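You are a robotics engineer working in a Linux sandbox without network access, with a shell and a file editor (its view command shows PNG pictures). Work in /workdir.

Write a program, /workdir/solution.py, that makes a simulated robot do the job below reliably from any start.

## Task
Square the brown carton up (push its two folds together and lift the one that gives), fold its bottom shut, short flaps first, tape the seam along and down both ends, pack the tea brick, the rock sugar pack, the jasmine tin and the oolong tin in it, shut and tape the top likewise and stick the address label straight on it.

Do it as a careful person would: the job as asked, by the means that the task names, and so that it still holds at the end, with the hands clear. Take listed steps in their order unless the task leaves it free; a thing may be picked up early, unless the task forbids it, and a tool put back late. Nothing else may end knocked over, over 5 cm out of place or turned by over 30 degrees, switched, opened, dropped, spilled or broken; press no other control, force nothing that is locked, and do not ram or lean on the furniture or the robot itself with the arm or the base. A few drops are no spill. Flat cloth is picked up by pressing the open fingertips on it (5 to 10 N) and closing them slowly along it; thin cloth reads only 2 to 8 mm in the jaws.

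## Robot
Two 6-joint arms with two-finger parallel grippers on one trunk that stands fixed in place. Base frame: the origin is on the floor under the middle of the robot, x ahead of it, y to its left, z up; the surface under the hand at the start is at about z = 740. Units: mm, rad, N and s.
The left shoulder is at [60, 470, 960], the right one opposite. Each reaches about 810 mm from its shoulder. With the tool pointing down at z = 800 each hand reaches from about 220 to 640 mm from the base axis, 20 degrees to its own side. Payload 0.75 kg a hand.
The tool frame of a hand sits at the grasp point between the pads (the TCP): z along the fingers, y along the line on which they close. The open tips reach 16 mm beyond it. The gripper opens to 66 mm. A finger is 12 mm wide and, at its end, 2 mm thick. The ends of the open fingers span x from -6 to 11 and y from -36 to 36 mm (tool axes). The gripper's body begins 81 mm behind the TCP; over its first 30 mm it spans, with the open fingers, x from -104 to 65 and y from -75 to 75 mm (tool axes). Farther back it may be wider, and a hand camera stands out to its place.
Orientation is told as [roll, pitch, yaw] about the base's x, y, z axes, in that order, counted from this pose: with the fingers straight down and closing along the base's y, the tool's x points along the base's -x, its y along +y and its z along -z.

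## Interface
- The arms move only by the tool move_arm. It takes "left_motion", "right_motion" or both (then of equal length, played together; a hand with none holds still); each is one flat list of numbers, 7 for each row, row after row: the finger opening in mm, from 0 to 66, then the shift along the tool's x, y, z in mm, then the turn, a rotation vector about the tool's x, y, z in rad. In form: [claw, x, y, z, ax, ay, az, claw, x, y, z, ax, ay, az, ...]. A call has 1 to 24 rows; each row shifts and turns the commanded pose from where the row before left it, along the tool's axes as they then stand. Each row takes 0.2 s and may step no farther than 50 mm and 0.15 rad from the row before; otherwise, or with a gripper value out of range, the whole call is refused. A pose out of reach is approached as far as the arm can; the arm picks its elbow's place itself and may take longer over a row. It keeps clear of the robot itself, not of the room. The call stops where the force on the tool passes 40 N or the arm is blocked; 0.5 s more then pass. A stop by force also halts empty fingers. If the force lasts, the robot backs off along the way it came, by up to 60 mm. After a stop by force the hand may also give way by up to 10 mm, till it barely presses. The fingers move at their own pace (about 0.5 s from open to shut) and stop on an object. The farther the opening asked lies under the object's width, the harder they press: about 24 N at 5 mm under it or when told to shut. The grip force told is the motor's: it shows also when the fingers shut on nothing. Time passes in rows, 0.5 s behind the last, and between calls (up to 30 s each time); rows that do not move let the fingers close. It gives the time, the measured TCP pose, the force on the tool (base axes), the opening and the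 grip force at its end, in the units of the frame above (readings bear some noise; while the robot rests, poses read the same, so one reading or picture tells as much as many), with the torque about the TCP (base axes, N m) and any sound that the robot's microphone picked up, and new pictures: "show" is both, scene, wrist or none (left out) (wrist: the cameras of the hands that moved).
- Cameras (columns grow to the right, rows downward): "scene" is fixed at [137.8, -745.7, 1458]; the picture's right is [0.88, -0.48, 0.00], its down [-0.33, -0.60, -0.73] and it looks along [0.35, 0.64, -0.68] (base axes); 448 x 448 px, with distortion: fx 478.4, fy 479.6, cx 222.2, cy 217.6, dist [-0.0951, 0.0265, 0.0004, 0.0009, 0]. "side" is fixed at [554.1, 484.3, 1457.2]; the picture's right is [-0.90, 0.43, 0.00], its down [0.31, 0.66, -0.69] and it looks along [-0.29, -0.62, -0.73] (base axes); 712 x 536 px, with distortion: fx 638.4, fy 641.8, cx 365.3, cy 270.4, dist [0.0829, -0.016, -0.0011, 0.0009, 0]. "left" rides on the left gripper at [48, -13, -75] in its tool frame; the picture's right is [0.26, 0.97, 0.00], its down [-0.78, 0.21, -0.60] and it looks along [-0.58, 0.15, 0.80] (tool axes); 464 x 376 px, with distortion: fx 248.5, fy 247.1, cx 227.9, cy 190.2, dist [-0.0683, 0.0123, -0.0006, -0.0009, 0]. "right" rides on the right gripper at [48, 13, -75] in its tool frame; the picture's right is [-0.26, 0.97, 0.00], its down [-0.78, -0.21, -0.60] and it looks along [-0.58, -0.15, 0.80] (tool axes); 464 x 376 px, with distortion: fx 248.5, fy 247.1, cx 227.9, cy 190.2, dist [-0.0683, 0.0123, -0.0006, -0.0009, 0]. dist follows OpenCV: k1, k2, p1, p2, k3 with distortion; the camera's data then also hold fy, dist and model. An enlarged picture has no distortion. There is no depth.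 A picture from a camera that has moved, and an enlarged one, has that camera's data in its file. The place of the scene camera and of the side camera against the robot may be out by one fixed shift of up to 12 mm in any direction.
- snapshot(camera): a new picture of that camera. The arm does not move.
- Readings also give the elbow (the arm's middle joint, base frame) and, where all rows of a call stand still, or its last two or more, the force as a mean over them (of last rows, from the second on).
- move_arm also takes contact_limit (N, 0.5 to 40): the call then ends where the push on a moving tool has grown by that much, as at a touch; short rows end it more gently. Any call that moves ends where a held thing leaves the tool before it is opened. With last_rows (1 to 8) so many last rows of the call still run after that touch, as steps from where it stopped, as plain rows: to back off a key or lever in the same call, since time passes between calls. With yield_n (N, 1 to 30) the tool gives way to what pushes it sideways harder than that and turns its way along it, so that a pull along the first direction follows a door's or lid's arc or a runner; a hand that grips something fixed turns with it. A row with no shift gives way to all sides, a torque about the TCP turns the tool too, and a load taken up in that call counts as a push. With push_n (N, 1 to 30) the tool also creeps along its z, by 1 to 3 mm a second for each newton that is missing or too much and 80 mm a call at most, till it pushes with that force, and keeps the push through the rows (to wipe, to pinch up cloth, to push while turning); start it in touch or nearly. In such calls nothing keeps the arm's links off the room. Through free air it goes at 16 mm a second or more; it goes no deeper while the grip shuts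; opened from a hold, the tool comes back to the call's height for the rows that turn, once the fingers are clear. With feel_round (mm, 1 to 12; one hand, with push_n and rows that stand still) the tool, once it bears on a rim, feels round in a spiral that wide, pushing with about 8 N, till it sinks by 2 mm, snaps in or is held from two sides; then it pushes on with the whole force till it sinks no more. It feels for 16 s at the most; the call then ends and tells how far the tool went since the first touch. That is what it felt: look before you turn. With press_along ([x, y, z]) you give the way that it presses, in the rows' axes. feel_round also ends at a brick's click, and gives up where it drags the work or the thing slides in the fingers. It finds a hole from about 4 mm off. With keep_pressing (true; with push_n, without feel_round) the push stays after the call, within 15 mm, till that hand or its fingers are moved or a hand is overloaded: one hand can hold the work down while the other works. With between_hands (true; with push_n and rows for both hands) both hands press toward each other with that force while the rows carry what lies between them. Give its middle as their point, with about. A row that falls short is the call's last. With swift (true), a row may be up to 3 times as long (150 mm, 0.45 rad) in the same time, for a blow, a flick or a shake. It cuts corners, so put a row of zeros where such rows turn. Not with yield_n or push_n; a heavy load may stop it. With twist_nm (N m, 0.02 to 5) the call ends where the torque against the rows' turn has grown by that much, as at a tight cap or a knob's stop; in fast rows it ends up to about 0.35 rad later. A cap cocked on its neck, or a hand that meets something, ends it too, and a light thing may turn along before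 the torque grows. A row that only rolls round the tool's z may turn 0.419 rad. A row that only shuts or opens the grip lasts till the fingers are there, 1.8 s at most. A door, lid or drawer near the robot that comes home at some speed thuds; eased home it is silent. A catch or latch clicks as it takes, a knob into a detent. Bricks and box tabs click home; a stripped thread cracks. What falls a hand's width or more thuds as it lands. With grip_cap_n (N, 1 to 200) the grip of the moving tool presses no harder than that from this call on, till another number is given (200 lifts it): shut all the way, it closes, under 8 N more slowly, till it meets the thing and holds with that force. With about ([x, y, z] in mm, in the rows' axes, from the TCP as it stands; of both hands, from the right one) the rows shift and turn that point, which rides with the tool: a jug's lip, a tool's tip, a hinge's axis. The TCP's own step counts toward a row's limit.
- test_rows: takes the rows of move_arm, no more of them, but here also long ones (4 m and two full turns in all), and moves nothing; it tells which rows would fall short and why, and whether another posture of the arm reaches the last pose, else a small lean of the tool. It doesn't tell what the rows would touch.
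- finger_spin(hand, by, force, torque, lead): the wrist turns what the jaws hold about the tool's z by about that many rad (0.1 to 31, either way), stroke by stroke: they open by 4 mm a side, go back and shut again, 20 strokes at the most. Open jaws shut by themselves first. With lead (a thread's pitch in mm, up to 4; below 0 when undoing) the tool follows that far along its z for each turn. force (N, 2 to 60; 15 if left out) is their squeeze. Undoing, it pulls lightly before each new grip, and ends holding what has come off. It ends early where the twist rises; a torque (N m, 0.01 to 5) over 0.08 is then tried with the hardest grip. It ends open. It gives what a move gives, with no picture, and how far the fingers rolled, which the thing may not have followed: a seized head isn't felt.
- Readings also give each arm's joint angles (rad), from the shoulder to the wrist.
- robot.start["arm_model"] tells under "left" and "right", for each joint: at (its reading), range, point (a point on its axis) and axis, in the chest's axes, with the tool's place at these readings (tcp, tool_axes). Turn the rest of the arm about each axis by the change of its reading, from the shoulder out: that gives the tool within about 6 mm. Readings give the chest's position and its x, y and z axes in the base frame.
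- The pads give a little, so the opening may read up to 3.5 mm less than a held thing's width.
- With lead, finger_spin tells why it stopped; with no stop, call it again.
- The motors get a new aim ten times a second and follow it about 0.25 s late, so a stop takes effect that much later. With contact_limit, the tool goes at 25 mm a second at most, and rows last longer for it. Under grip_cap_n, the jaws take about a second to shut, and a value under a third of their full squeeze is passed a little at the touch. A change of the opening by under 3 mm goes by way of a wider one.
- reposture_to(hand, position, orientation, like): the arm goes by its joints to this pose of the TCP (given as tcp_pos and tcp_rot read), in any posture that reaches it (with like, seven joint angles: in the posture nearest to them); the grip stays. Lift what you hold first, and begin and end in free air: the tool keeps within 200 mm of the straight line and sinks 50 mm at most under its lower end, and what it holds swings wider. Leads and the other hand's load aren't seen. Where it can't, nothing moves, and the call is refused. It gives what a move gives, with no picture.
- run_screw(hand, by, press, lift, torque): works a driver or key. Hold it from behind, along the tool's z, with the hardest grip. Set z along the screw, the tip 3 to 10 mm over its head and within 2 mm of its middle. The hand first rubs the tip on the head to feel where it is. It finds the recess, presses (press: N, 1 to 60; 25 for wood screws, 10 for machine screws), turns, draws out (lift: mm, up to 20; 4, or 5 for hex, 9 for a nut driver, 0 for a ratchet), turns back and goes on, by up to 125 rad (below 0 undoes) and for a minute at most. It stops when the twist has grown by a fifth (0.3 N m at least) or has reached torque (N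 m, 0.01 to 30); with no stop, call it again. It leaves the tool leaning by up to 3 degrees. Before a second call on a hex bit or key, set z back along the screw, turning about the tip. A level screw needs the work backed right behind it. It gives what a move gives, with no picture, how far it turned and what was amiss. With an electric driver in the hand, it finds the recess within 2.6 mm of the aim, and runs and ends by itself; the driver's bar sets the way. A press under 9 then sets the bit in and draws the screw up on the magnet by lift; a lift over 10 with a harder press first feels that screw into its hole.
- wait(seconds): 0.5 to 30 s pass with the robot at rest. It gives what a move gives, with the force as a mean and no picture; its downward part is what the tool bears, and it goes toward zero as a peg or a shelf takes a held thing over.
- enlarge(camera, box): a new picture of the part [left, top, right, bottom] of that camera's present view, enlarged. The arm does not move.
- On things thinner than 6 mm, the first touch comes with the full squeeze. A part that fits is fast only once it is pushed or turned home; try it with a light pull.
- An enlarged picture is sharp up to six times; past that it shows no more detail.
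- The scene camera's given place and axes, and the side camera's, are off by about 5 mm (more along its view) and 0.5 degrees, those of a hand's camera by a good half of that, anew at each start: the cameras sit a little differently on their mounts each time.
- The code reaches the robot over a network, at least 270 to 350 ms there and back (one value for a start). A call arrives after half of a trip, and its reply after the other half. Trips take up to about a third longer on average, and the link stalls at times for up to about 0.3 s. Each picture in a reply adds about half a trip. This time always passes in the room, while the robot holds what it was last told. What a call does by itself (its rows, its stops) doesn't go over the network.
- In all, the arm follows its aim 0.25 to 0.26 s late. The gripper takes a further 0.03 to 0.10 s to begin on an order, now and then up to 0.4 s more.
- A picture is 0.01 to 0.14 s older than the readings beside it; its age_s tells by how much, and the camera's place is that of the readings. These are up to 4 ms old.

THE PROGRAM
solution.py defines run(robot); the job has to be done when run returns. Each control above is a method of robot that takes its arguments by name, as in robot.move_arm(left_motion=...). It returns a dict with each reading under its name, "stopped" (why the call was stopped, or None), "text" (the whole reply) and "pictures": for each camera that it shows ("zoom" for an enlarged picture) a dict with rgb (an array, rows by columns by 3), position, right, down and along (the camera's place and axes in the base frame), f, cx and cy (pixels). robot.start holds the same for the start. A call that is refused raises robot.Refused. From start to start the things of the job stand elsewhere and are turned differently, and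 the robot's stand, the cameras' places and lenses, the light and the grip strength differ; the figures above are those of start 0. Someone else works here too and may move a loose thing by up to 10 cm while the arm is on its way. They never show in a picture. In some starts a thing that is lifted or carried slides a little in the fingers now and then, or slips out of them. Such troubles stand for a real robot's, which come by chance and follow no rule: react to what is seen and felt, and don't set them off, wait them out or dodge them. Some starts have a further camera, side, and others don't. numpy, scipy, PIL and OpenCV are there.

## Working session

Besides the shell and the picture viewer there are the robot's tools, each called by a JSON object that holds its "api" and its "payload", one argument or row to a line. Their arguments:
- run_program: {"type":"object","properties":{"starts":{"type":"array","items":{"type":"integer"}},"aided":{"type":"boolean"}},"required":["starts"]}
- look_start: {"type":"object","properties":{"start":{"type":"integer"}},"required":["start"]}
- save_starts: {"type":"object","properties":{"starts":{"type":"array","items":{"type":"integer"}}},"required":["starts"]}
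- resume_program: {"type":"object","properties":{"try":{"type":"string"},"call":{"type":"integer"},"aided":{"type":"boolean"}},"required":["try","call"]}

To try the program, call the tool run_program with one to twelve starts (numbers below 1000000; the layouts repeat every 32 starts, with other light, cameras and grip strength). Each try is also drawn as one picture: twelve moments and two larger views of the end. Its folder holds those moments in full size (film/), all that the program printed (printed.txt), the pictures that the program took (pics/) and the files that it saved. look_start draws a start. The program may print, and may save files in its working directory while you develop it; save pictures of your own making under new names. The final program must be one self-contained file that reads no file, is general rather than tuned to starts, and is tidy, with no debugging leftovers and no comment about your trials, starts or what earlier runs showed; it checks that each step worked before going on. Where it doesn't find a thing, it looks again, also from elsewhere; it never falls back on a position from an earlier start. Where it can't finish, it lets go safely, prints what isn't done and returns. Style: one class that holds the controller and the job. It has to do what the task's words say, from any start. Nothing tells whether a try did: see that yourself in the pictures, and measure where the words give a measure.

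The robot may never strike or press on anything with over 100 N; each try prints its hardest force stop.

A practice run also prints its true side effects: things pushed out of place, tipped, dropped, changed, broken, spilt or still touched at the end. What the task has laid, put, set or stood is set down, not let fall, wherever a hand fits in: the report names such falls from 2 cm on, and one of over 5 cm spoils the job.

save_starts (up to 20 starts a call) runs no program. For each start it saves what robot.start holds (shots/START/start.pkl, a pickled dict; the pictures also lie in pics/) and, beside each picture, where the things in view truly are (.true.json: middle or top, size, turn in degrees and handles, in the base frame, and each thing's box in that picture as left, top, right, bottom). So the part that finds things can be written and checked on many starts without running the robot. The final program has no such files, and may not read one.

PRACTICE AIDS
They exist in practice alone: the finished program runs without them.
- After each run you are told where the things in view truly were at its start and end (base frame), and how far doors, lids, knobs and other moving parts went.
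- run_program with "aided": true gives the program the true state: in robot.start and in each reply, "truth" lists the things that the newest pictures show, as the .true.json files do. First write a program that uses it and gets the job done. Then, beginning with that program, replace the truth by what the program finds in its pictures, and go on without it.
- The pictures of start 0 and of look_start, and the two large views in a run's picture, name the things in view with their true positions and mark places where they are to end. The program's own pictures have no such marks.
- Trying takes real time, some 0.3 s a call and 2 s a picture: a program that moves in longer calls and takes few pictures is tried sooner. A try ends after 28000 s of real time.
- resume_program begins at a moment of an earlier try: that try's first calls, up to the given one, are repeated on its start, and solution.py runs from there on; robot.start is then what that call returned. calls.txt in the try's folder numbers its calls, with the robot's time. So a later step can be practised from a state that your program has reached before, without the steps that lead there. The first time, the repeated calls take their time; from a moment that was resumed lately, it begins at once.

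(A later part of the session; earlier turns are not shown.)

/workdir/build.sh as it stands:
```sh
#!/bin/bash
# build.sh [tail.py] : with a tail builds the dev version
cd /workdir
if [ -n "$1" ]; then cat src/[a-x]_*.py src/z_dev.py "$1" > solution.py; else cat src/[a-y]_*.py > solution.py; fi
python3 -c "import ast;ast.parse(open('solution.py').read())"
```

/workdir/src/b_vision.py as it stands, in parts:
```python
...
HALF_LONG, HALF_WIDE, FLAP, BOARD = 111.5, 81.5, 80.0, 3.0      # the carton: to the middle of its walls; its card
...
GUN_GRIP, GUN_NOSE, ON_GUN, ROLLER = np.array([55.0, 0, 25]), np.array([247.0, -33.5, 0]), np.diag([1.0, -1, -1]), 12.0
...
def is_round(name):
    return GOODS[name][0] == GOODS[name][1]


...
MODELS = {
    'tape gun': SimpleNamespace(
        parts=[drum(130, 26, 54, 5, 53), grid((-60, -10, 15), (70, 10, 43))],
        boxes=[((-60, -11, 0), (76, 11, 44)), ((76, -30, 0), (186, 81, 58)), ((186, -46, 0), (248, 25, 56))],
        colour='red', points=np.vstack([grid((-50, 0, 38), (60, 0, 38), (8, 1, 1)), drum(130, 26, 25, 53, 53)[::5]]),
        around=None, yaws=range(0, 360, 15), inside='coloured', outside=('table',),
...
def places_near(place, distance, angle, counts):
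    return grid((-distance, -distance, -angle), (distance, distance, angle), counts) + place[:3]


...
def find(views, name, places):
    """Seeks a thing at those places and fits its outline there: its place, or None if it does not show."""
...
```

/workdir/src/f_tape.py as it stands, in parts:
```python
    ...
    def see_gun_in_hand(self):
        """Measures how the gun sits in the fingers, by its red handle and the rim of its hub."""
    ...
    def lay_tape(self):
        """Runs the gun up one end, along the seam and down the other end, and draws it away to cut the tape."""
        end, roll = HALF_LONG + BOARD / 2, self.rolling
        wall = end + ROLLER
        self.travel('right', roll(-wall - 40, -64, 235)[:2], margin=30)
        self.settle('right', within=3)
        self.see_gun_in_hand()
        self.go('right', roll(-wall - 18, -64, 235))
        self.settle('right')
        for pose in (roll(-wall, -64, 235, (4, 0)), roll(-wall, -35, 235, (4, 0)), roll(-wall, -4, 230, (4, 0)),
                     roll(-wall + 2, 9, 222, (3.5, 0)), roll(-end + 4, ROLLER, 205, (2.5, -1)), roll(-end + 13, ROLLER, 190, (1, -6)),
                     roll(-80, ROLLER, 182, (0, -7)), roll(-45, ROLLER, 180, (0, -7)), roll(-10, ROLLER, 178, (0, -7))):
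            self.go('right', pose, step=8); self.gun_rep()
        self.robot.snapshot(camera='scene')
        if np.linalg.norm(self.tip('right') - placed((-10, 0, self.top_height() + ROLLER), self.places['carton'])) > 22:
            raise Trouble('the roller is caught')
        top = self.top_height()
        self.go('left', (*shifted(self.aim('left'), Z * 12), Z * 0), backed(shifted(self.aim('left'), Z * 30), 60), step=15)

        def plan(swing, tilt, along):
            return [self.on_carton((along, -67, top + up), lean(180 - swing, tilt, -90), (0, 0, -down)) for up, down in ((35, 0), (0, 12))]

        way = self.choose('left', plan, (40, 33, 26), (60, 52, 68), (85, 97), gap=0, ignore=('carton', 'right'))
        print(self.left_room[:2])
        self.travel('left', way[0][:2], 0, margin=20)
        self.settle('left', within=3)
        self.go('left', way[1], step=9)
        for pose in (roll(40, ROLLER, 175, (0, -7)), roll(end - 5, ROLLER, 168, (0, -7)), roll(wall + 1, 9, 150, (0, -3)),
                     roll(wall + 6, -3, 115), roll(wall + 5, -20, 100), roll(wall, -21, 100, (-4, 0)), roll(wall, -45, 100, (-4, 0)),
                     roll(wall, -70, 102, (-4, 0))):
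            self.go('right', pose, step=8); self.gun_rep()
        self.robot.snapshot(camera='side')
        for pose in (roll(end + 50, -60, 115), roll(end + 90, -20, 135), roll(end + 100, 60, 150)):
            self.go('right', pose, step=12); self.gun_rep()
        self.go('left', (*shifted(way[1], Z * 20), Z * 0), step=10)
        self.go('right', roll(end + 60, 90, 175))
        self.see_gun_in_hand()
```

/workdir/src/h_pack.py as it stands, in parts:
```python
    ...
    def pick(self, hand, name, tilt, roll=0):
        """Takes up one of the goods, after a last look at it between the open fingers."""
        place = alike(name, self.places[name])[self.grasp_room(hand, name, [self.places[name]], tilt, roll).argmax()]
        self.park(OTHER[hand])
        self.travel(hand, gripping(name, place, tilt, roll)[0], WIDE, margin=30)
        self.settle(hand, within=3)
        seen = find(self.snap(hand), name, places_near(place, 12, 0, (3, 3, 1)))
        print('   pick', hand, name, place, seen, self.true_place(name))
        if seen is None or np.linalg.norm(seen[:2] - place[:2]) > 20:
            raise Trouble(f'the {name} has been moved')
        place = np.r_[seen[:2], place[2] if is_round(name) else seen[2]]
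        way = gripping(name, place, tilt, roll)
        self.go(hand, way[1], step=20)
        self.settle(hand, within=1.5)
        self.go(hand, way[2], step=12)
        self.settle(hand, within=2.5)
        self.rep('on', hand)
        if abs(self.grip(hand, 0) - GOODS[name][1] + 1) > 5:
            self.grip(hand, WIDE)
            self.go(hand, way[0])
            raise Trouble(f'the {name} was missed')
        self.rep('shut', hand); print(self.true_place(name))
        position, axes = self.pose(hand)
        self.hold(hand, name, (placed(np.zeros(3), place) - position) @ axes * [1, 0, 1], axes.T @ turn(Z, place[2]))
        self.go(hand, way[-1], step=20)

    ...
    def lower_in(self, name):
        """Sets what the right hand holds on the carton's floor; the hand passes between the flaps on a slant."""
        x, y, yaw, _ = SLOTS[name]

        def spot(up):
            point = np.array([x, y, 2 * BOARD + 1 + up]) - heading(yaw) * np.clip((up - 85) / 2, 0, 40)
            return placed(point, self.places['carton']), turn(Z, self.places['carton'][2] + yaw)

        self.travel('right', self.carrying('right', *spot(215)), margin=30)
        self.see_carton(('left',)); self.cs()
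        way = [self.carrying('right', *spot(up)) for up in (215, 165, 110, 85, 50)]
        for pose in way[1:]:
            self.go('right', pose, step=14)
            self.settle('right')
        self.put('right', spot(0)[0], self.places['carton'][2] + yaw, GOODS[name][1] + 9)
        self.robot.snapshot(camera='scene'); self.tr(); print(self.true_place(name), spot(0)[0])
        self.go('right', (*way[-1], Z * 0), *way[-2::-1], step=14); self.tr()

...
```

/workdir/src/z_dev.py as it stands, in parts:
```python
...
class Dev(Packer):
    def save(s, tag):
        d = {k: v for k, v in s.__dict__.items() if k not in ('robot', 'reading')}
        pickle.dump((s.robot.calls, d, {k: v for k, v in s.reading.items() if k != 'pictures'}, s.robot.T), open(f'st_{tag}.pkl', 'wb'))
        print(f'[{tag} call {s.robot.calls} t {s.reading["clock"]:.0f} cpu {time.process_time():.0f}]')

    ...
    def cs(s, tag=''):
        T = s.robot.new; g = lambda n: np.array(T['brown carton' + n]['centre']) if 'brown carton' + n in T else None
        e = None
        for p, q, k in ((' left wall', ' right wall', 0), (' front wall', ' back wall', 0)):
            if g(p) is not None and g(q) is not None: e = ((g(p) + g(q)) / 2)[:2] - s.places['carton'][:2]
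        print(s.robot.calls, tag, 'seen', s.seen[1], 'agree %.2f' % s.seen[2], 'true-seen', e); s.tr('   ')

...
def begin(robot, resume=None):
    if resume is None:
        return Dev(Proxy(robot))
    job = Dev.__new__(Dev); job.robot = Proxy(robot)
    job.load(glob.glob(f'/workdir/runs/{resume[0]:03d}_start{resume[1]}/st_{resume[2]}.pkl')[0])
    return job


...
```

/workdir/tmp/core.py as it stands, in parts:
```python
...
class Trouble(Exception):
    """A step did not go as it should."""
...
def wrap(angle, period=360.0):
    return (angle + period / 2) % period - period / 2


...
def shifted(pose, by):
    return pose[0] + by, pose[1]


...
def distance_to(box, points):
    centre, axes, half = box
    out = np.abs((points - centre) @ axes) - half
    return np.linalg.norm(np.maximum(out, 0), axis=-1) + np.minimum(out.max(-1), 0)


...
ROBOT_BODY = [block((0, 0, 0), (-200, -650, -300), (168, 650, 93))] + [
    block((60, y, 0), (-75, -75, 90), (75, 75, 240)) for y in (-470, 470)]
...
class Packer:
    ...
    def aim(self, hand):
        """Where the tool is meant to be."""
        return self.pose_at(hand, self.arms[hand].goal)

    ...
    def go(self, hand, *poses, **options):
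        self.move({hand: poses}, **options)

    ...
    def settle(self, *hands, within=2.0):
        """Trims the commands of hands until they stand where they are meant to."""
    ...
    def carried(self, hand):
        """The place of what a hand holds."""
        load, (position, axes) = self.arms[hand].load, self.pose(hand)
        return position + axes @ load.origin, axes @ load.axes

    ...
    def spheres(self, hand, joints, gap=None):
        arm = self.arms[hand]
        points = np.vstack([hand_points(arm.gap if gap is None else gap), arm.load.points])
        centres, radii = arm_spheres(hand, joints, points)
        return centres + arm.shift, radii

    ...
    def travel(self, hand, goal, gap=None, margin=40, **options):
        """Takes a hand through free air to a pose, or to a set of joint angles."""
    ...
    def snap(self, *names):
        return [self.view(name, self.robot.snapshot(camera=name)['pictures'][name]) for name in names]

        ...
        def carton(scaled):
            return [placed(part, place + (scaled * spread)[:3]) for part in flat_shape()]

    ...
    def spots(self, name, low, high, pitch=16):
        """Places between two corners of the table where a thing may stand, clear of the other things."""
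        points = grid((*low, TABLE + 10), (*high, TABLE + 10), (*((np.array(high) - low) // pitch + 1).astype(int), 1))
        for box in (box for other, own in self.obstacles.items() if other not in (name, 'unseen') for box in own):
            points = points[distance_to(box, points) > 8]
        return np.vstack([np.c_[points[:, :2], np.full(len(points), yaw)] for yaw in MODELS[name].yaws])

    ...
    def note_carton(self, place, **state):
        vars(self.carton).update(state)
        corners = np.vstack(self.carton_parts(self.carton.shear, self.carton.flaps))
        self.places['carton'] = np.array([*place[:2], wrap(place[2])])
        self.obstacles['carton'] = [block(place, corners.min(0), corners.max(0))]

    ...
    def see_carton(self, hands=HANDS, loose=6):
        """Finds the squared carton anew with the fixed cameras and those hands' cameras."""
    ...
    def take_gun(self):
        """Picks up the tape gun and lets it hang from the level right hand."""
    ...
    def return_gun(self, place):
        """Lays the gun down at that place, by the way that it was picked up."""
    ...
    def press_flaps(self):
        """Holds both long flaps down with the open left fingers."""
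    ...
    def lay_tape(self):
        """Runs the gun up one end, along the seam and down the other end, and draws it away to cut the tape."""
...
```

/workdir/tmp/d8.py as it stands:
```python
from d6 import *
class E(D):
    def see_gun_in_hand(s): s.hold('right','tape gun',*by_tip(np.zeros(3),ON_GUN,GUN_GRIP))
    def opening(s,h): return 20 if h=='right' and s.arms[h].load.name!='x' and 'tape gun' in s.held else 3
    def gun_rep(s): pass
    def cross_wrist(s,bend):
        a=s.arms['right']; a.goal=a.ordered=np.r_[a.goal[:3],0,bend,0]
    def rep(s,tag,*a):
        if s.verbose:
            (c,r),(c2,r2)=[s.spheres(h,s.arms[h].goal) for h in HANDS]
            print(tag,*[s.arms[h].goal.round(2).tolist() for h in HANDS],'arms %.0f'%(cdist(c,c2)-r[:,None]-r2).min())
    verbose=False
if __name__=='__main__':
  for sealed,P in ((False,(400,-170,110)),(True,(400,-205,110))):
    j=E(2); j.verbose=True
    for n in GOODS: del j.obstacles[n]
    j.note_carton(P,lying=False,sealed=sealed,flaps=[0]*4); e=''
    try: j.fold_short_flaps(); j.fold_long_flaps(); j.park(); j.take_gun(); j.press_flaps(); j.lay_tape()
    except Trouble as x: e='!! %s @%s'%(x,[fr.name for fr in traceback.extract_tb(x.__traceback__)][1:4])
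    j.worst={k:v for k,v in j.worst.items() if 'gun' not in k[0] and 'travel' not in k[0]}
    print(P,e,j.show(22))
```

{"api": "resume_program", "payload": {
  "try": "088_start20",
  "call": 404,
  "aided": true
}}

```text
start 20: the program ran to its end; ended at 1050 s after 148 calls; force stops 0; side effects: parcel back top is still touched; parcel front top is still touched; picture: runs/090_start20/film.png
truly, at the start (base frame, mm): tea brick middle [459.0, 28.0, 753.0], turned 38.0 degrees; brown carton inside top [494.0, -162.0, 823.0], turned -119.0 degrees; rock sugar pack middle [338.0, 165.0, 758.0], turned -128.0 degrees; jasmine tin middle [342.0, -2.0, 760.0], turned -118.0 degrees; oolong tin middle [432.0, 221.0, 760.0], turned 81.0 degrees; address label middle [606.0, 90.0, 815.0], turned -127.0 degrees; brown carton back bottom flap middle [376.0, -279.0, 751.0], turned to 0.0 degrees (shut 90.0, open 0.0); brown carton front bottom flap middle [453.0, -140.0, 742.0], turned to 0.0 degrees (shut 90.0, open 0.0); brown carton left bottom flap middle [471.0, -115.0, 748.0], turned to 0.0 degrees (shut 90.0, open 0.0); brown carton right bottom flap middle [364.0, -308.0, 745.0], turned to -0.0 degrees (shut 90.0, open 0.0); brown carton back wall middle [456.0, -324.0, 751.0], turned to 178.0 degrees (shut 90.0, open 0.0); brown carton left wall middle [548.0, -157.0, 748.0], turned to 2.0 degrees (shut 90.0, open 0.0); brown carton right wall middle [441.0, -350.0, 745.0], turned to 2.0 degrees (shut 90.0, open 0.0); brown carton back top flap middle [535.0, -368.0, 751.0], turned to 0.0 degrees (shut 90.0, open 0.0); brown carton front top flap middle [613.0, -228.0, 742.0], turned to 0.0 degrees (shut 90.0, open 0.0); brown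 carton left top flap middle [624.0, -200.0, 748.0], turned to 0.0 degrees (shut 90.0, open 0.0)
truly, at the end (base frame, mm): brown carton middle [484.0, -183.0, 792.0], turned -70.0 degrees; tea brick middle [418.0, -165.0, 760.0], turned 69.0 degrees; rock sugar pack middle [396.0, -257.0, 765.0], turned 68.0 degrees; jasmine tin middle [461.0, -261.0, 767.0], turned -100.0 degrees; address label middle [606.0, 90.0, 815.0], turned -127.0 degrees; brown carton left top flap middle [383.0, -144.0, 839.0], turned to 90.0 degrees (shut 90.0, open 0.0); brown carton left wall middle [369.0, -106.0, 792.0], turned to 89.6 degrees (shut 90.0, open 0.0); brown carton front top flap middle [446.0, -196.0, 843.0], turned to 90.1 degrees (shut 90.0, open 0.0); brown carton back top flap middle [369.0, -225.0, 843.0], turned to 90.3 degrees (shut 90.0, open 0.0); brown carton left bottom flap middle [383.0, -144.0, 745.0], turned to 89.7 degrees (shut 90.0, open 0.0); brown carton back wall middle [330.0, -239.0, 792.0], turned to 90.4 degrees (shut 90.0, open 0.0); brown carton right top flap middle [431.0, -278.0, 839.0], turned to 90.0 degrees (shut 90.0, open 0.0); brown carton front bottom flap middle [446.0, -196.0, 742.0], turned to 90.0 degrees (shut 90.0, open 0.0); brown carton back bottom flap middle [369.0, -225.0, 742.0], turned to 90.0 degrees (shut 90.0, open 0.0); brown carton right bottom flap middle [431.0, -278.0, 745.0], turned to 89.7 degrees (shut 90.0, open 0.0); brown carton right wall middle [445.0, -316.0, 792.0], turned to 89.6 degrees (shut 90.0, open 0.0)
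truly, parts that move: brown carton back bottom flap turns from 90 (shut) to 0 (open) degrees: 0 at the start, 0 to 90 on the way, 90 at the end; brown carton front bottom flap turns from 90 (shut) to 0 (open) degrees: 0 at the start, 0 to 90.1 on the way, 90 at the end; brown carton left bottom flap turns from 90 (shut) to 0 (open) degrees: 0 at the start, 0 to 89.8 on the way, 89.7 at the end; brown carton right bottom flap turns from 90 (shut) to 0 (open) degrees: -0 at the start, -0 to 89.8 on the way, 89.7 at the end; brown carton back wall turns from 90 (shut) to 0 (open) degrees: 178 at the start, 90.4 to 178 on the way, 90.4 at the end; brown carton left wall turns from 90 (shut) to 0 (open) degrees: 2 at the start, 2 to 89.6 on the way, 89.6 at the end; brown carton right wall turns from 90 (shut) to 0 (open) degrees: 2 at the start, 2 to 89.6 on the way, 89.6 at the end; brown carton back top flap turns from 90 (shut) to 0 (open) degrees: 0 at the start, 0 to 90.3 on the way, 90.3 at the end
 LB=90 LT=120 LW=90 RB=90 RT=102
527 shorts l F[ 0. -0. -1.] lag[-1.  1.  0.] g0 r F[6. 3. 2.] lag[-2. -0. -1.] g66 
     off(a,y,yaw) -1 -3 -0 z 792 tilt 90 BB=90 FB=90 LB=90 LT=108 LW=90 RB=90 RT=102
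528 centre l F[ 0.  1. -0.] lag[-1.  1.  2.] g0 r F[ 1. -0.  4.] lag[-2. -3. -3.] g66 
     off(a,y,yaw) -1 -3 -0 z 792 tilt 90 BB=90 FB=90 LB=90 LT=107 LW=90 RB=90 RT=103
529 handed l F[ 3. -6. -1.] lag[ 1. -2.  7.] g0 r F[ 2. -0.  6.] lag[-3. -3. -3.] g66 
     off(a,y,yaw) -1 -3 -0 z 792 tilt 90 BB=90 FB=90 LB=90 LT=103 LW=90 RB=90 RT=103
534 pinch l F[-4.  2.  1.] lag[ 1. -0.  0.] g2 r F[ 1. -0.  4.] lag[-4. -3. -4.] g66 
     off(a,y,yaw) -1 -3 -0 z 792 tilt 90 BB=90 FB=90 LB=90 LT=103 LW=90 RB=90 RT=103
535 rolled l F[-0. -1. 12.] lag[1. 1. 0.] g2 r F[1. 0. 4.] lag[-4. -2. -4.] g66 
     off(a,y,yaw) 0 -3 -0 z 792 tilt 90 BB=90 FB=90 FT=46 LB=90 LT=103 LW=90 RB=90 RT=103
536 up l F[ 0. -1. 12.] lag[ 0. -0.  1.] g2 r F[ 0.  0. -1.] lag[-4.  1.  2.] g66 
     off(a,y,yaw) 0 -3 -0 z 792 tilt 90 BB=90 FB=90 FT=46 LB=90 LT=87 LW=90 RB=90 RT=86
539 near l F[ 2. -2. 10.] lag[-0.  0. -1.] g2 r F[-0. -1. 17.] lag[4. 3. 5.] g0 
     off(a,y,yaw) 0 -3 -0 z 792 tilt 90 BB=90 BT=90 FB=90 FT=47 LB=90 LT=90 LW=90 RB=90 RT=90
544 out l F[ 3. -5. -4.] lag[ 0.  2. -2.] g24 r F[ 0. -1. 15.] lag[5. 2. 5.] g0 
     off(a,y,yaw) -1 -3 -0 z 792 tilt 90 BB=90 BT=90 FB=90 FT=35 LB=90 LT=90 LW=90 RB=90 RT=90
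546 far l F[ 6. -9. -1.] lag[ 3. -0. -1.] g52 r F[-1.  0. 15.] lag[4. 1. 5.] g0 
     off(a,y,yaw) -1 -3 -0 z 792 tilt 90 BB=90 BT=90 FB=90 FT=35 LB=90 LT=90 LW=90 RB=90 RT=90
547 far l F[ 3. -1.  2.] lag[ 0.  0. -6.] g53 r F[-2. -2. 12.] lag[6. 2. 5.] g0 
     off(a,y,yaw) -1 -3 -0 z 792 tilt 90 BB=90 BT=90 FB=90 FT=50 LB=90 LT=90 LW=90 RB=90 RT=90
548 far l F[ 3. -1.  5.] lag[-0.  2. -6.] g53 r F[-2. -2. 10.] lag[6. 2. 5.] g0 
     off(a,y,yaw) -1 -3 -0 z 792 tilt 90 BB=90 BT=90 FB=90 FT=68 LB=90 LT=90 LW=90 RB=90 RT=90
549 far l F[-1.  2.  7.] lag[-0.  3. -8.] g52 r F[ 1.  1. 11.] lag[6. 3. 4.] g0 
     off(a,y,yaw) -1 -3 -0 z 792 tilt 90 BB=90 BT=90 FB=90 FT=89 LB=90 LT=90 LW=90 RB=90 RT=90
550 far l F[-0. -0. 18.] lag[-0. -1.  4.] g52 r F[ 2.  1. 13.] lag[5. 2. 4.] g0 
     off(a,y,yaw) -1 -3 -0 z 792 tilt 90 BB=90 BT=90 FB=90 FT=90 LB=90 LT=90 LW=90 RB=90 RT=90
551 held l F[-1.  2. 20.] lag[ 1. -1.  5.] g52 r F[ 2.  2. -1.] lag[3. 1. 0.] g0 
     off(a,y,yaw) -1 -3 -0 z 792 tilt 90 BB=90 BT=90 FB=90 FT=90 LB=90 LT=90 LW=90 RB=90 RT=90
[topshut call 552 t 1039 cpu 10]
```

```bash
cd /workdir; grep -n "pick\|relay\|\[packed\|moved\|array" runs/090_start20/printed.txt | cut -c1-170 | head -30; grep -n "phi\|2[0-3][05]" runs/036_start7/solution.py | head
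```

```text
1:   pick right jasmine tin [337.2   0.1 334.3] [338.5 -23.1 320.3] (array([363., -49., 760.]), -121.0, 0)
2:the jasmine tin has been moved
3:   pick right jasmine tin [358.3 -47.8 311.8] [358.9 -52.3 303.5] (array([363., -49., 760.]), -121.0, 0)
6:(array([361., -52., 760.]), -122.0, 0)
11:(array([ 462., -261.,  767.]), -100.0, 0) [ 459.6 -262.5  747. ]
13:   pick left oolong tin [429.5 221.6 253.5] [430.3 221.  230.4] (array([432., 221., 760.]), 81.0, 0)
16:(array([431., 221., 760.]), 81.0, 0)
18:relay (np.float64(16.0), 'left', 20, 0, array([380.,  40.,   0.]))
19:   pick right oolong tin [380.3  40.5   9.4] [380.9  40.7 -14.8] (array([383.,  40., 760.]), -172.0, 0)
22:(array([383.,  42., 760.]), -172.0, 0)
27:(array([ 352., -160.,  767.]), -28.0, 0) [ 346.7 -158.9  747. ]
31:[packed call 514 t 955 cpu 9]
```

```bash
cd /workdir; python3 - <<'EOF'
p='src/h_pack.py'; s=open(p).read()
s=s.replace("seen = find(self.snap(hand), name, places_near(place, 12, 0, (3, 3, 1)))","seen = find(self.snap(hand), name, self.spots(name, place[:2] - 112, place[:2] + 112))")
s=s.replace("""        if seen is None or np.linalg.norm(seen[:2] - place[:2]) > 20:
            raise Trouble(f'the {name} has been moved')
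        place = np.r_[seen[:2], place[2] if is_round(name) else seen[2]]
""","""        change = None if seen is None else np.r_[(seen - place)[:2], 0 if is_round(name) else wrap(seen[2] - place[2], 180)]
        if change is None or np.linalg.norm(change) > 14:
            raise Trouble(f'the {name} has been moved')
        place = place + change
""")
open(p,'w').write(s)
p='src/b_vision.py'; s=open(p).read()
s=s.replace("((186, -46, 0), (248, 25, 56))","((186, -46, 0), (248, 0, 56))")
open(p,'w').write(s)
p='src/f_tape.py'; s=open(p).read()
a=s.index("        end, roll = HALF_LONG"); b=s.index("        self.robot.snapshot(camera='scene')")
s=s[:a]+"""        end, roll = HALF_LONG + BOARD / 2, self.rolling
        wall = end + ROLLER
        steep, dip = (223, 15) if self.carton.sealed else (235, 0)
        self.travel('right', roll(-wall - 40, -50, steep)[:2], margin=30)
        self.settle('right', within=3)
        self.see_gun_in_hand()
        self.go('right', roll(-wall - 18, -62, steep))
        self.settle('right')
        for pose in (roll(-wall, -62, steep, (4, 0)), roll(-wall, -35, steep + 3, (4, 0)), roll(-wall, -4, 230, (4, 0)),
                     roll(-wall + 2, 9, 222, (3.5, 0)), roll(-end + 4, ROLLER, 205, (2.5, -1)), roll(-end + 13, ROLLER, 190, (1, -6)),
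                     roll(-80, ROLLER, 182, (0, -7)), roll(-45, ROLLER, 180, (0, -7)), roll(-10, ROLLER, 178, (0, -7))):
            self.go('right', pose, step=8); self.gun_rep()
"""+s[b:]
s=s.replace("""                     roll(wall + 6, -3, 115), roll(wall + 5, -20, 100), roll(wall, -21, 100, (-4, 0)), roll(wall, -45, 100, (-4, 0)),
                     roll(wall, -70, 102, (-4, 0))):""","""                     roll(wall + 6, -3, 115), roll(wall + 5, -20, 100, dip=dip / 4), roll(wall, -21, 100, (-4, 0), dip / 4),
                     roll(wall, -45, 100, (-4, 0), dip * 0.6), roll(wall, -68, 102, (-4, 0), dip)):""")
s=s.replace("roll(end + 50, -60, 115), roll(end + 90, -20, 135)","roll(end + 50, -56, 115, dip=dip / 2), roll(end + 90, -20, 135)")
open(p,'w').write(s)
p='tmp/d8.py'; s=open(p).read()
s=s.replace("    def gun_rep(s): pass\n","""    def gun_rep(s):
        q=s.arms['right'].goal; c,r=s.spheres('right',q); o,a=s.carried('right'); G=o+np.vstack(MODELS['tape gun'].parts)@a.T
        if s.carton.sealed: print('gun',q.round(2).tolist(),'body %.0f table %.0f roll %.0f'%(min((distance_to(x,c)-r).min() for x in ROBOT_BODY),(c[:,2]-r).min()-740,G[:,2].min()-740))
""").replace("j.verbose=True","j.verbose=False")
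open(p,'w').write(s)
EOF
OMP_NUM_THREADS=1 python3 tmp/d8.py
```

```text
(400, -170, 110)  fold_short_flaps  arms 21; fold_short_flaps l joint 20; fold_long_flaps l joint 21; fold_long_flaps  arms 10; press_flaps l joint 21
gun [-0.23, 0.53, 2.43, -0.58, -1.43, 0.85] body 117 table 1 roll 26
gun [-0.25, 0.46, 2.44, -0.61, -1.37, 0.94] body 119 table 22 roll 47
gun [-0.27, 0.38, 2.44, -0.64, -1.31, 1.06] body 120 table 45 roll 70
gun [-0.21, 0.23, 2.47, -0.61, -1.21, 0.98] body 118 table 74 roll 99
gun [-0.02, 0.02, 2.54, -0.43, -1.04, 0.66] body 108 table 92 roll 134
gun [0.2, -0.1, 2.57, -0.19, -0.91, 0.29] body 103 table 99 roll 157
gun [0.41, -0.13, 2.57, 0.08, -0.87, -0.02] body 98 table 103 roll 166
gun [0.6, -0.11, 2.54, 0.32, -0.89, -0.21] body 95 table 104 roll 168
gun [0.77, -0.08, 2.5, 0.54, -0.92, -0.38] body 101 table 104 roll 171
gun [0.98, 0.0, 2.39, 0.78, -0.99, -0.58] body 124 table 103 roll 173
gun [1.2, 0.16, 2.16, 1.03, -1.07, -0.88] body 167 table 102 roll 179
gun [1.33, 0.34, 1.94, 1.16, -1.13, -1.29] body 152 table 97 roll 181
gun [1.44, 0.71, 1.59, 1.24, -1.22, -1.92] body 59 table 86 roll 147
gun [1.45, 0.87, 1.46, 1.29, -1.19, -2.17] body 29 table 69 roll 107
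gun [1.45, 0.86, 1.48, 1.28, -1.19, -2.16] body 30 table 68 roll 106
gun [1.43, 0.89, 1.45, 1.34, -1.11, -2.18] body 20 table 42 roll 80
gun [1.41, 0.89, 1.43, 1.41, -1.02, -2.2] body 18 table 16 roll 57
gun [1.44, 0.87, 1.38, 1.36, -1.12, -2.01] body 31 table 29 roll 91
gun [1.47, 0.72, 1.46, 1.3, -1.2, -1.7] body 80 table 67 roll 148
gun [1.43, 0.46, 1.54, 1.36, -1.13, -1.62] body 143 table 148 roll 232
(400, -205, 110)  fold_short_flaps  arms 21; fold_short_flaps l joint 18; fold_long_flaps l joint 17; fold_long_flaps  arms 21; lay_tape r body 18; lay_tape  arms 14
```

```bash
cd /workdir; cat > tmp/run.py <<'EOF'

@guarded
def run(robot):
    j = begin(robot, (90, 20, 'topshut'))
    j.go('left', (*shifted(j.aim('left'), Z * 15), Z * 0), shifted(j.aim('left'), Z * 80), step=15)
    j.note_carton(j.places['carton'], flaps=[88, 88, 52, 52])
    j.take_gun()
    j.see_carton(('left',)); j.cs()
    j.press_flaps()
    j.save('pressed2')
    j.lay_tape()
    j.return_gun(j.gun_home)
    j.see_carton(); j.cs()
    j.save('taped2')
EOF
./build.sh tmp/run.py
```

```text
(no output)
```

{"api": "resume_program", "payload": {
  "try": "090_start20",
  "call": 552,
  "aided": true
}}

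```text
start 20: the program ran to its end; ended at 1200 s after 77 calls; force stops 0; side effects: none; picture: runs/091_start20/film.png
truly, at the start (base frame, mm): tea brick middle [459.0, 28.0, 753.0], turned 38.0 degrees; brown carton inside top [494.0, -162.0, 823.0], turned -119.0 degrees; rock sugar pack middle [338.0, 165.0, 758.0], turned -128.0 degrees; jasmine tin middle [342.0, -2.0, 760.0], turned -118.0 degrees; oolong tin middle [432.0, 221.0, 760.0], turned 81.0 degrees; address label middle [606.0, 90.0, 815.0], turned -127.0 degrees; brown carton back bottom flap middle [376.0, -279.0, 751.0], turned to 0.0 degrees (shut 90.0, open 0.0); brown carton front bottom flap middle [453.0, -140.0, 742.0], turned to 0.0 degrees (shut 90.0, open 0.0); brown carton left bottom flap middle [471.0, -115.0, 748.0], turned to 0.0 degrees (shut 90.0, open 0.0); brown carton right bottom flap middle [364.0, -308.0, 745.0], turned to -0.0 degrees (shut 90.0, open 0.0); brown carton back wall middle [456.0, -324.0, 751.0], turned to 178.0 degrees (shut 90.0, open 0.0); brown carton left wall middle [548.0, -157.0, 748.0], turned to 2.0 degrees (shut 90.0, open 0.0); brown carton right wall middle [441.0, -350.0, 745.0], turned to 2.0 degrees (shut 90.0, open 0.0); brown carton back top flap middle [535.0, -368.0, 751.0], turned to 0.0 degrees (shut 90.0, open 0.0); brown carton front top flap middle [613.0, -228.0, 742.0], turned to 0.0 degrees (shut 90.0, open 0.0); brown carton left top flap middle [624.0, -200.0, 748.0], turned to 0.0 degrees (shut 90.0, open 0.0)
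truly, at the end (base frame, mm): brown carton middle [485.0, -184.0, 792.0], turned -70.0 degrees; address label middle [606.0, 90.0, 815.0], turned -127.0 degrees; brown carton back top flap middle [369.0, -226.0, 843.0], turned to 90.0 degrees (shut 90.0, open 0.0); brown carton right top flap middle [432.0, -279.0, 839.0], turned to 90.0 degrees (shut 90.0, open 0.0); brown carton back wall middle [331.0, -240.0, 792.0], turned to 90.4 degrees (shut 90.0, open 0.0); brown carton right wall middle [446.0, -317.0, 792.0], turned to 89.6 degrees (shut 90.0, open 0.0); brown carton front top flap middle [447.0, -197.0, 843.0], turned to 90.2 degrees (shut 90.0, open 0.0); brown carton left top flap middle [384.0, -145.0, 839.0], turned to 90.0 degrees (shut 90.0, open 0.0); brown carton left wall middle [370.0, -107.0, 792.0], turned to 89.6 degrees (shut 90.0, open 0.0)
truly, parts that move: brown carton back bottom flap turns from 90 (shut) to 0 (open) degrees: 0 at the start, 0 to 90 on the way, 90 at the end; brown carton front bottom flap turns from 90 (shut) to 0 (open) degrees: 0 at the start, 0 to 90.1 on the way, 90 at the end; brown carton left bottom flap turns from 90 (shut) to 0 (open) degrees: 0 at the start, 0 to 89.8 on the way, 89.7 at the end; brown carton right bottom flap turns from 90 (shut) to 0 (open) degrees: -0 at the start, -0 to 89.8 on the way, 89.7 at the end; brown carton back wall turns from 90 (shut) to 0 (open) degrees: 178 at the start, 90.4 to 178 on the way, 90.4 at the end; brown carton left wall turns from 90 (shut) to 0 (open) degrees: 2 at the start, 2 to 89.6 on the way, 89.6 at the end; brown carton right wall turns from 90 (shut) to 0 (open) degrees: 2 at the start, 2 to 89.6 on the way, 89.6 at the end; brown carton back top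 flap turns from 90 (shut) to 0 (open) degrees: 0 at the start, 0 to 90.3 on the way, 90 at the end
[-115.    2.   11.] F [-4. -2. -6.] handle err [ 1. -5.  0.] phi 221  box -1 -5 0
587 aim [-109.    0.   12.] at [-109.   -0.   13.] F [-5. -3. -4.] handle err [ 0. -6.  0.] phi 204  box -1 -5 0
588 aim [-100.   -0.   12.] at [-109.    1.   11.] F [-3. -3.  2.] handle err [-1. -6. -1.] phi 188 ['d: snap, rip'] box -1 -5 0
589 aim [-80.  -0.  12.] at [-91.   1.  11.] F [-2. -3.  2.] handle err [-2. -7.  0.] phi 181 ['heard: rip'] box -1 -5 0
590 aim [-45.   0.  12.] at [-57.  -2.  11.] F [-2.  4.  4.] handle err [-1. -7.  0.] phi 179 ['heard: rip'] box -1 -5 0
591 aim [-10.   0.  12.] at [-22.  -3.  11.] F [-3.  2.  2.] handle err [-1. -7. -0.] phi 177 ['heard: rip'] box -1 -5 0
(np.float64(28.459992527357297), [33, 60, 97])
598 aim [40. -0. 12.] at [26. -3. 12.] F [-4.  3.  3.] handle err [-1. -7. -0.] phi 174 ['rd: rip, rip'] box -1 -5 0
599 aim [108.  -0.  12.] at [93. -4. 11.] F [-4.  1.  3.] handle err [-1. -6. -0.] phi 167 ['rd: rip, rip'] box -1 -5 0
600 aim [126.  -0.   9.] at [117.  -1.   6.] F [-5.  3. -4.] handle err [-2. -6. -0.] phi 150  box -2 -4 0
601 aim [131.   0.  -3.] at [123.  -4.   2.] F [-5.  4. -3.] handle err [-1. -7. -1.] phi 114  box -2 -4 0
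602 aim [130.   0. -20.] at [124.  -5. -15.] F [-6.  3. -2.] handle err [-2. -6. -0.] phi 100  box -2 -4 0
603 aim [125.  -0. -21.] at [122.  -6. -12.] F [12. -3. -8.] handle err [-2. -7.  0.] phi 100 ['heard: rip'] box -2 -5 0
604 aim [125.   0. -45.] at [121.  -6. -37.] F [-0.  5. -1.] handle err [-2. -7.  1.] phi 100 ['heard: rip'] box -2 -5 0
605 aim [125.   0. -68.] at [121.  -7. -60.] F [ 0.  4. -1.] handle err [-1. -7. -0.] phi 102 ['d: snap, rip'] box -2 -5 0
607 aim [163.   0. -56.] at [156.  -8. -52.] F [ 3. -2. -7.] handle err [-1. -6. -0.] phi 116  box -2 -5 0
608 aim [203.   0. -20.] at [193.  -7. -18.] F [ 6. -4. -7.] handle err [-2. -6.  0.] phi 136 ['heard: snap'] box -2 -5 0
609 aim [213.  -0.  60.] at [203.  -5.  59.] F [ 6. -3. -5.] handle err [-2. -7. -1.] phi 151  box -2 -5 0
   in hand [ 4.2 -5.6 -2.2  2.3] 0.87 ('true-held handle', array([ 3.8,  1.8, -0.9]), 'centre', array([11.2,  2. , -0.7]), 'tilt', 90, 86)
   in hand [ 4.3 -5.7 -1.9  2.3] 0.87 ('true-held handle', array([ 3.7,  1.8, -0.8]), 'centre', array([11.6,  1.1, -0.6]), 'tilt', 90, 86)
629  seen [ 403.9 -211.4  109.8   -0.6   92.9  127.2   88.4   91.8] agree 0.81 true-seen [ 4.1 -0.6]
        off(a,y,yaw) -2 -4 0 z 792 tilt 90 BB=90 BT=90 FB=90 FT=90 LB=90 LT=90 LW=90 RB=90 RT=90
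[taped2 call 629 t 1198 cpu 7]
```

```bash
cd /workdir; head -16 runs/091_start20/printed.txt | cut -c1-150; ls runs/091_start20/pics | grep png | tail -8; python3 - <<'EOF'
from PIL import Image
import glob
f=sorted(glob.glob('runs/091_start20/pics/*.png'))[-4:]
ims=[Image.open(x).convert('RGB') for x in f]
W=sum(i.width for i in ims); S=Image.new('RGB',(W,536)); x=0
for i in ims: S.paste(i.point(lambda v:min(255,v*1.5)),(x,0)); x+=i.width
S.save('tmp/o.png')
EOF
```

```text
   in hand [-0.1 -2.3  0.7  0.8] 0.88 ('true-held handle', array([5.5, 1.2, 0.3]), 'centre', array([ 5.6,  0.8, -0.4]), 'tilt', 0, 0)
   in hand [ 0.4 -2.  -2.3 -0.3] 0.84 ('true-held handle', array([7.2, 1.5, 0.7]), 'centre', array([ 6. , -0. , -0.8]), 'tilt', 48, 47)
   in hand [ 3.6 -2.8 -3.9  0.6] 0.91 ('true-held handle', array([5.2, 3.6, 2.9]), 'centre', array([ 8.3,  1.2, -1. ]), 'tilt', 52, 49)
   in hand [ 2.7 -2.8 -2.5  0.9] 0.76 ('true-held handle', array([2.4, 3.9, 0.8]), 'centre', array([ 9.6, -0.2,  2.7]), 'tilt', 105, 99)
572  seen [ 402.8 -210.6  109.9   -0.4   88.    89.9   52.3   53.8] agree 0.70 true-seen None
        off(a,y,yaw) -1 -5 0 z 792 tilt 90 BB=90 BT=52 FB=90 FT=52 LB=90 LT=88 LW=90 RB=90 RT=88
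[pressed2 call 578 t 1095 cpu 3]
   in hand [ 2.3 -2.9 -6.3 -0.2] 0.89 ('true-held handle', array([ 5.5,  0.7, -0.3]), 'centre', array([ 7.6,  1.1, -0.4]), 'tilt', 94, 93)
583 aim [-125.    0.  -62.] at [-125.   -0.  -59.] F [-7. -2. -7.] handle err [-1. -5. -1.] phi 224 ['heard: rip'] box -1 -5 0
584 aim [-125.   -0.  -35.] at [-122.    2.  -35.] F [-2.  2. -9.] handle err [ 1. -5.  1.] phi 225  box -1 -5 0
585 aim [-125.   -0.   -4.] at [-123.    2.   -5.] F [-1.  1. -9.] handle err [ 1. -5.  2.] phi 228  box -1 -5 0
586 aim [-123.   -0.    9.] at [-115.    2.   11.] F [-4. -2. -6.] handle err [ 1. -5.  0.] phi 221  box -1 -5 0
587 aim [-109.    0.   12.] at [-109.   -0.   13.] F [-5. -3. -4.] handle err [ 0. -6.  0.] phi 204  box -1 -5 0
588 aim [-100.   -0.   12.] at [-109.    1.   11.] F [-3. -3.  2.] handle err [-1. -6. -1.] phi 188 ['d: snap, rip'] box -1 -5 0
589 aim [-80.  -0.  12.] at [-91.   1.  11.] F [-2. -3.  2.] handle err [-2. -7.  0.] phi 181 ['heard: rip'] box -1 -5 0
590 aim [-45.   0.  12.] at [-57.  -2.  11.] F [-2.  4.  4.] handle err [-1. -7.  0.] phi 179 ['heard: rip'] box -1 -5 0
661_scene.png
675_side.png
681_right.png
682_right.png
696_left.png
697_right.png
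698_scene.png
699_side.png
```

View /workdir/tmp/o.png

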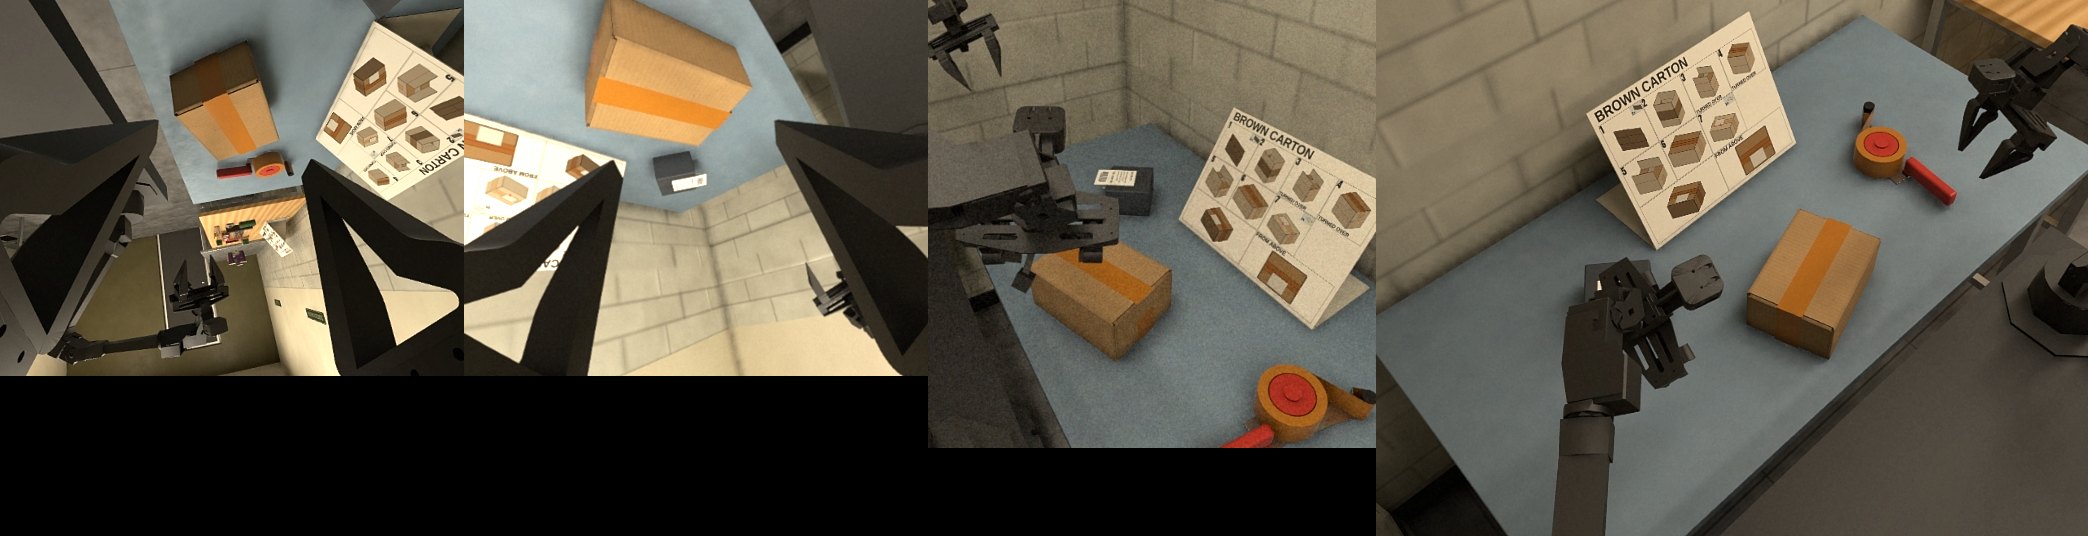

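```bash
cd /workdir; grep -h "aim" runs/084_start20/printed.txt | cut -c1-140; grep -l "rip" runs/0[34]*/printed.txt; grep -h "rip" runs/036*/printed.txt runs/040*/printed.txt runs/04[1-6]*/printed.txt | cut -c1-170 | head -20
```

```text
207 aim [-125.   -0.  -64.] at [-126.    1.  -64.] F [-6. -2. -7.] handle err [-1. -6.  0.] phi 236  box -1 -4 -1
208 aim [-125.   -0.  -35.] at [-126.    1.  -34.] F [-6. -2. -8.] handle err [-0. -6. -0.] phi 235 ['heard: rip'] box -1 -4 -1
209 aim [-125.   -0.   -4.] at [-125.    3.   -5.] F [-5. -0. -9.] handle err [-0. -5. -0.] phi 231 ['heard: rip'] box -1 -4 -1
210 aim [-123.    0.    9.] at [-113.    2.   11.] F [-1.  1. -8.] handle err [-0. -5.  0.] phi 223  box -1 -4 -1
211 aim [-109.    0.   12.] at [-102.    3.   12.] F [-1.  0. -6.] handle err [-0. -6. -1.] phi 206  box -1 -4 -1
212 aim [-100.    0.   12.] at [-102.    1.   12.] F [-1. -0. -1.] handle err [-1. -6. -1.] phi 190 ['heard: rip'] box -1 -4 -1
213 aim [-80.  -0.  12.] at [-91.  -0.  11.] F [-2.  4.  4.] handle err [-0. -6. -1.] phi 181 ['heard: rip'] box -1 -4 -1
214 aim [-45.  -0.  12.] at [-58.  -1.  11.] F [-3.  2.  5.] handle err [-0. -6.  0.] phi 179 ['heard: rip'] box -1 -4 -1
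215 aim [-10.  -0.  12.] at [-21.  -2.  11.] F [-4.  3.  4.] handle err [-1. -6.  0.] phi 177 ['heard: rip'] box -1 -4 -1
220 aim [40.  0. 12.] at [28. -2. 11.] F [-5.  2.  4.] handle err [-1. -7. -1.] phi 174 ['heard: rip'] box -1 -4 -1
221 aim [108.  -0.  12.] at [95. -3. 12.] F [-4.  2.  4.] handle err [-0. -6. -0.] phi 168 ['rd: rip, rip'] box -1 -4 -1
222 aim [126.   0.   9.] at [120.   2.   3.] F [-5.  3. -4.] handle err [ 1. -6. -1.] phi 150  box -1 -5 -1
223 aim [131.   0.  -3.] at [123.   1.   0.] F [-7.  2. -3.] handle err [-0. -6. -0.] phi 115  box -1 -5 -1
224 aim [130.  -0. -20.] at [124.  -2. -14.] F [-7.  4. -3.] handle err [ 0. -6. -0.] phi 100  box -1 -5 -1
225 aim [125.  -0. -21.] at [120.  -2. -11.] F [14. -4. -7.] handle err [-0. -6. -1.] phi 98 ['heard: rip'] box -4 -7 0
226 aim [125.   0. -45.] at [120.  -2. -38.] F [ 0.  3. -1.] handle err [-0. -6. -1.] phi 98 ['heard: rip'] box -3 -7 1
227 aim [125.   0. -70.] at [119.  -3. -62.] F [ 4.  1. -2.] handle err [ 0. -5. -1.] phi 101  box -3 -7 1
229 aim [163.  -0. -60.] at [155.  -0. -58.] F [ 1. -1. -6.] handle err [ 0. -6.  0.] phi 115  box -4 -7 1
230 aim [203.   0. -20.] at [198.   2. -21.] F [ 3. -1. -7.] handle err [-2. -7.  0.] phi 136  box -4 -7 1
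231 aim [213.   0.  60.] at [206.  -0.  60.] F [ 1. -1. -7.] handle err [-0. -6.  1.] phi 151 ['heard: snap'] box -4 -7 1
runs/042_start7/printed.txt
runs/043_start7/printed.txt
runs/044_start7/printed.txt
runs/045_start7/printed.txt
runs/046_start7/printed.txt
runs/047_start7/printed.txt
runs/048_start7/printed.txt
runs/049_start7/printed.txt
   grip [46.   1.3 26.6] rot [-0.7  0.6  0.1] roller a,n,z [-391.3 -318.8  769. ]
    b.by('right',[0,0,-30*(b.cmd['right'][0][2]>790)],step=15); b.grip('right',0); gunin(b,c,a)
   grip [46.   1.3 26.6] rot [-0.7  0.6  0.1] roller a,n,z [-391.3 -318.8  769. ]
   grip [45.5  0.1 -2.8] rot [-0.7  0.7  0.2] roller a,n,z [-390.9 -317.9  769. ]
   grip [46.8  1.4 -2.8] rot [-1.6  0.5  0.2] roller a,n,z [-378.6 -320.8  807.8]
   grip [46.9  2.1 -2.5] rot [-0.8  1.1 -0.4] roller a,n,z [-388.  -324.  1022.2]
   grip [49.5  3.2 -6.8] rot [-1.7  2.3  0.1] roller a,n,z [-277.  -236.2 1001. ]
   grip [44.9  9.3 -2.6] rot [-0.4  1.3  0.1] roller a,n,z [-151.8    8.7  881.6]
   grip [43.9  9.2 -2.2] rot [-1.   0.8 -0.1] roller a,n,z [-152.3    8.9  975.4]
   grip [49.4  9.3 -3.1] rot [-1.2  2.  -0.1] roller a,n,z [-54.   13.  986.8]
   grip [49.4  8.9 -3.2] rot [-1.5  2.  -0.4] roller a,n,z [-54.   10.7 979.8]
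   grip [45.9  9.7 -2.1] rot [-0.4  1.5  0.1] roller a,n,z [-132.6    0.4  861.8]
   grip [45.7  9.8 -2.4] rot [-0.   1.5  0.5] roller a,n,z [-124.4   -5.   862.8]
   grip [45.8  9.7 -2.5] rot [-2.8  1.4  1.5] roller a,n,z [-126.1   -8.8  890.1]
   grip [44.6 10.1 -2.6] rot [-2.9  1.1  1.4] roller a,n,z [-119.2   -6.   928.9]
   grip [44.8  9.7 -2.7] rot [1.6 1.4 0.9] roller a,n,z [-100.3    2.7  937.3]
   grip [49.   8.8 -2.7] rot [-1.2  1.6  0.6] roller a,n,z [-76.1   2.8 937.6]
   grip [52.4  5.7 -3.2] rot [0.1 2.2 0.5] roller a,n,z [-16.6   6.5 937.3]
   grip [53.6  2.6 -3.5] rot [-0.3  2.3  0.8] roller a,n,z [ 33.3   5.8 937.6]
   grip [52.9 -0.6 -3.6] rot [0.6 2.2 0.6] roller a,n,z [ 92.    1.2 937.2]
```

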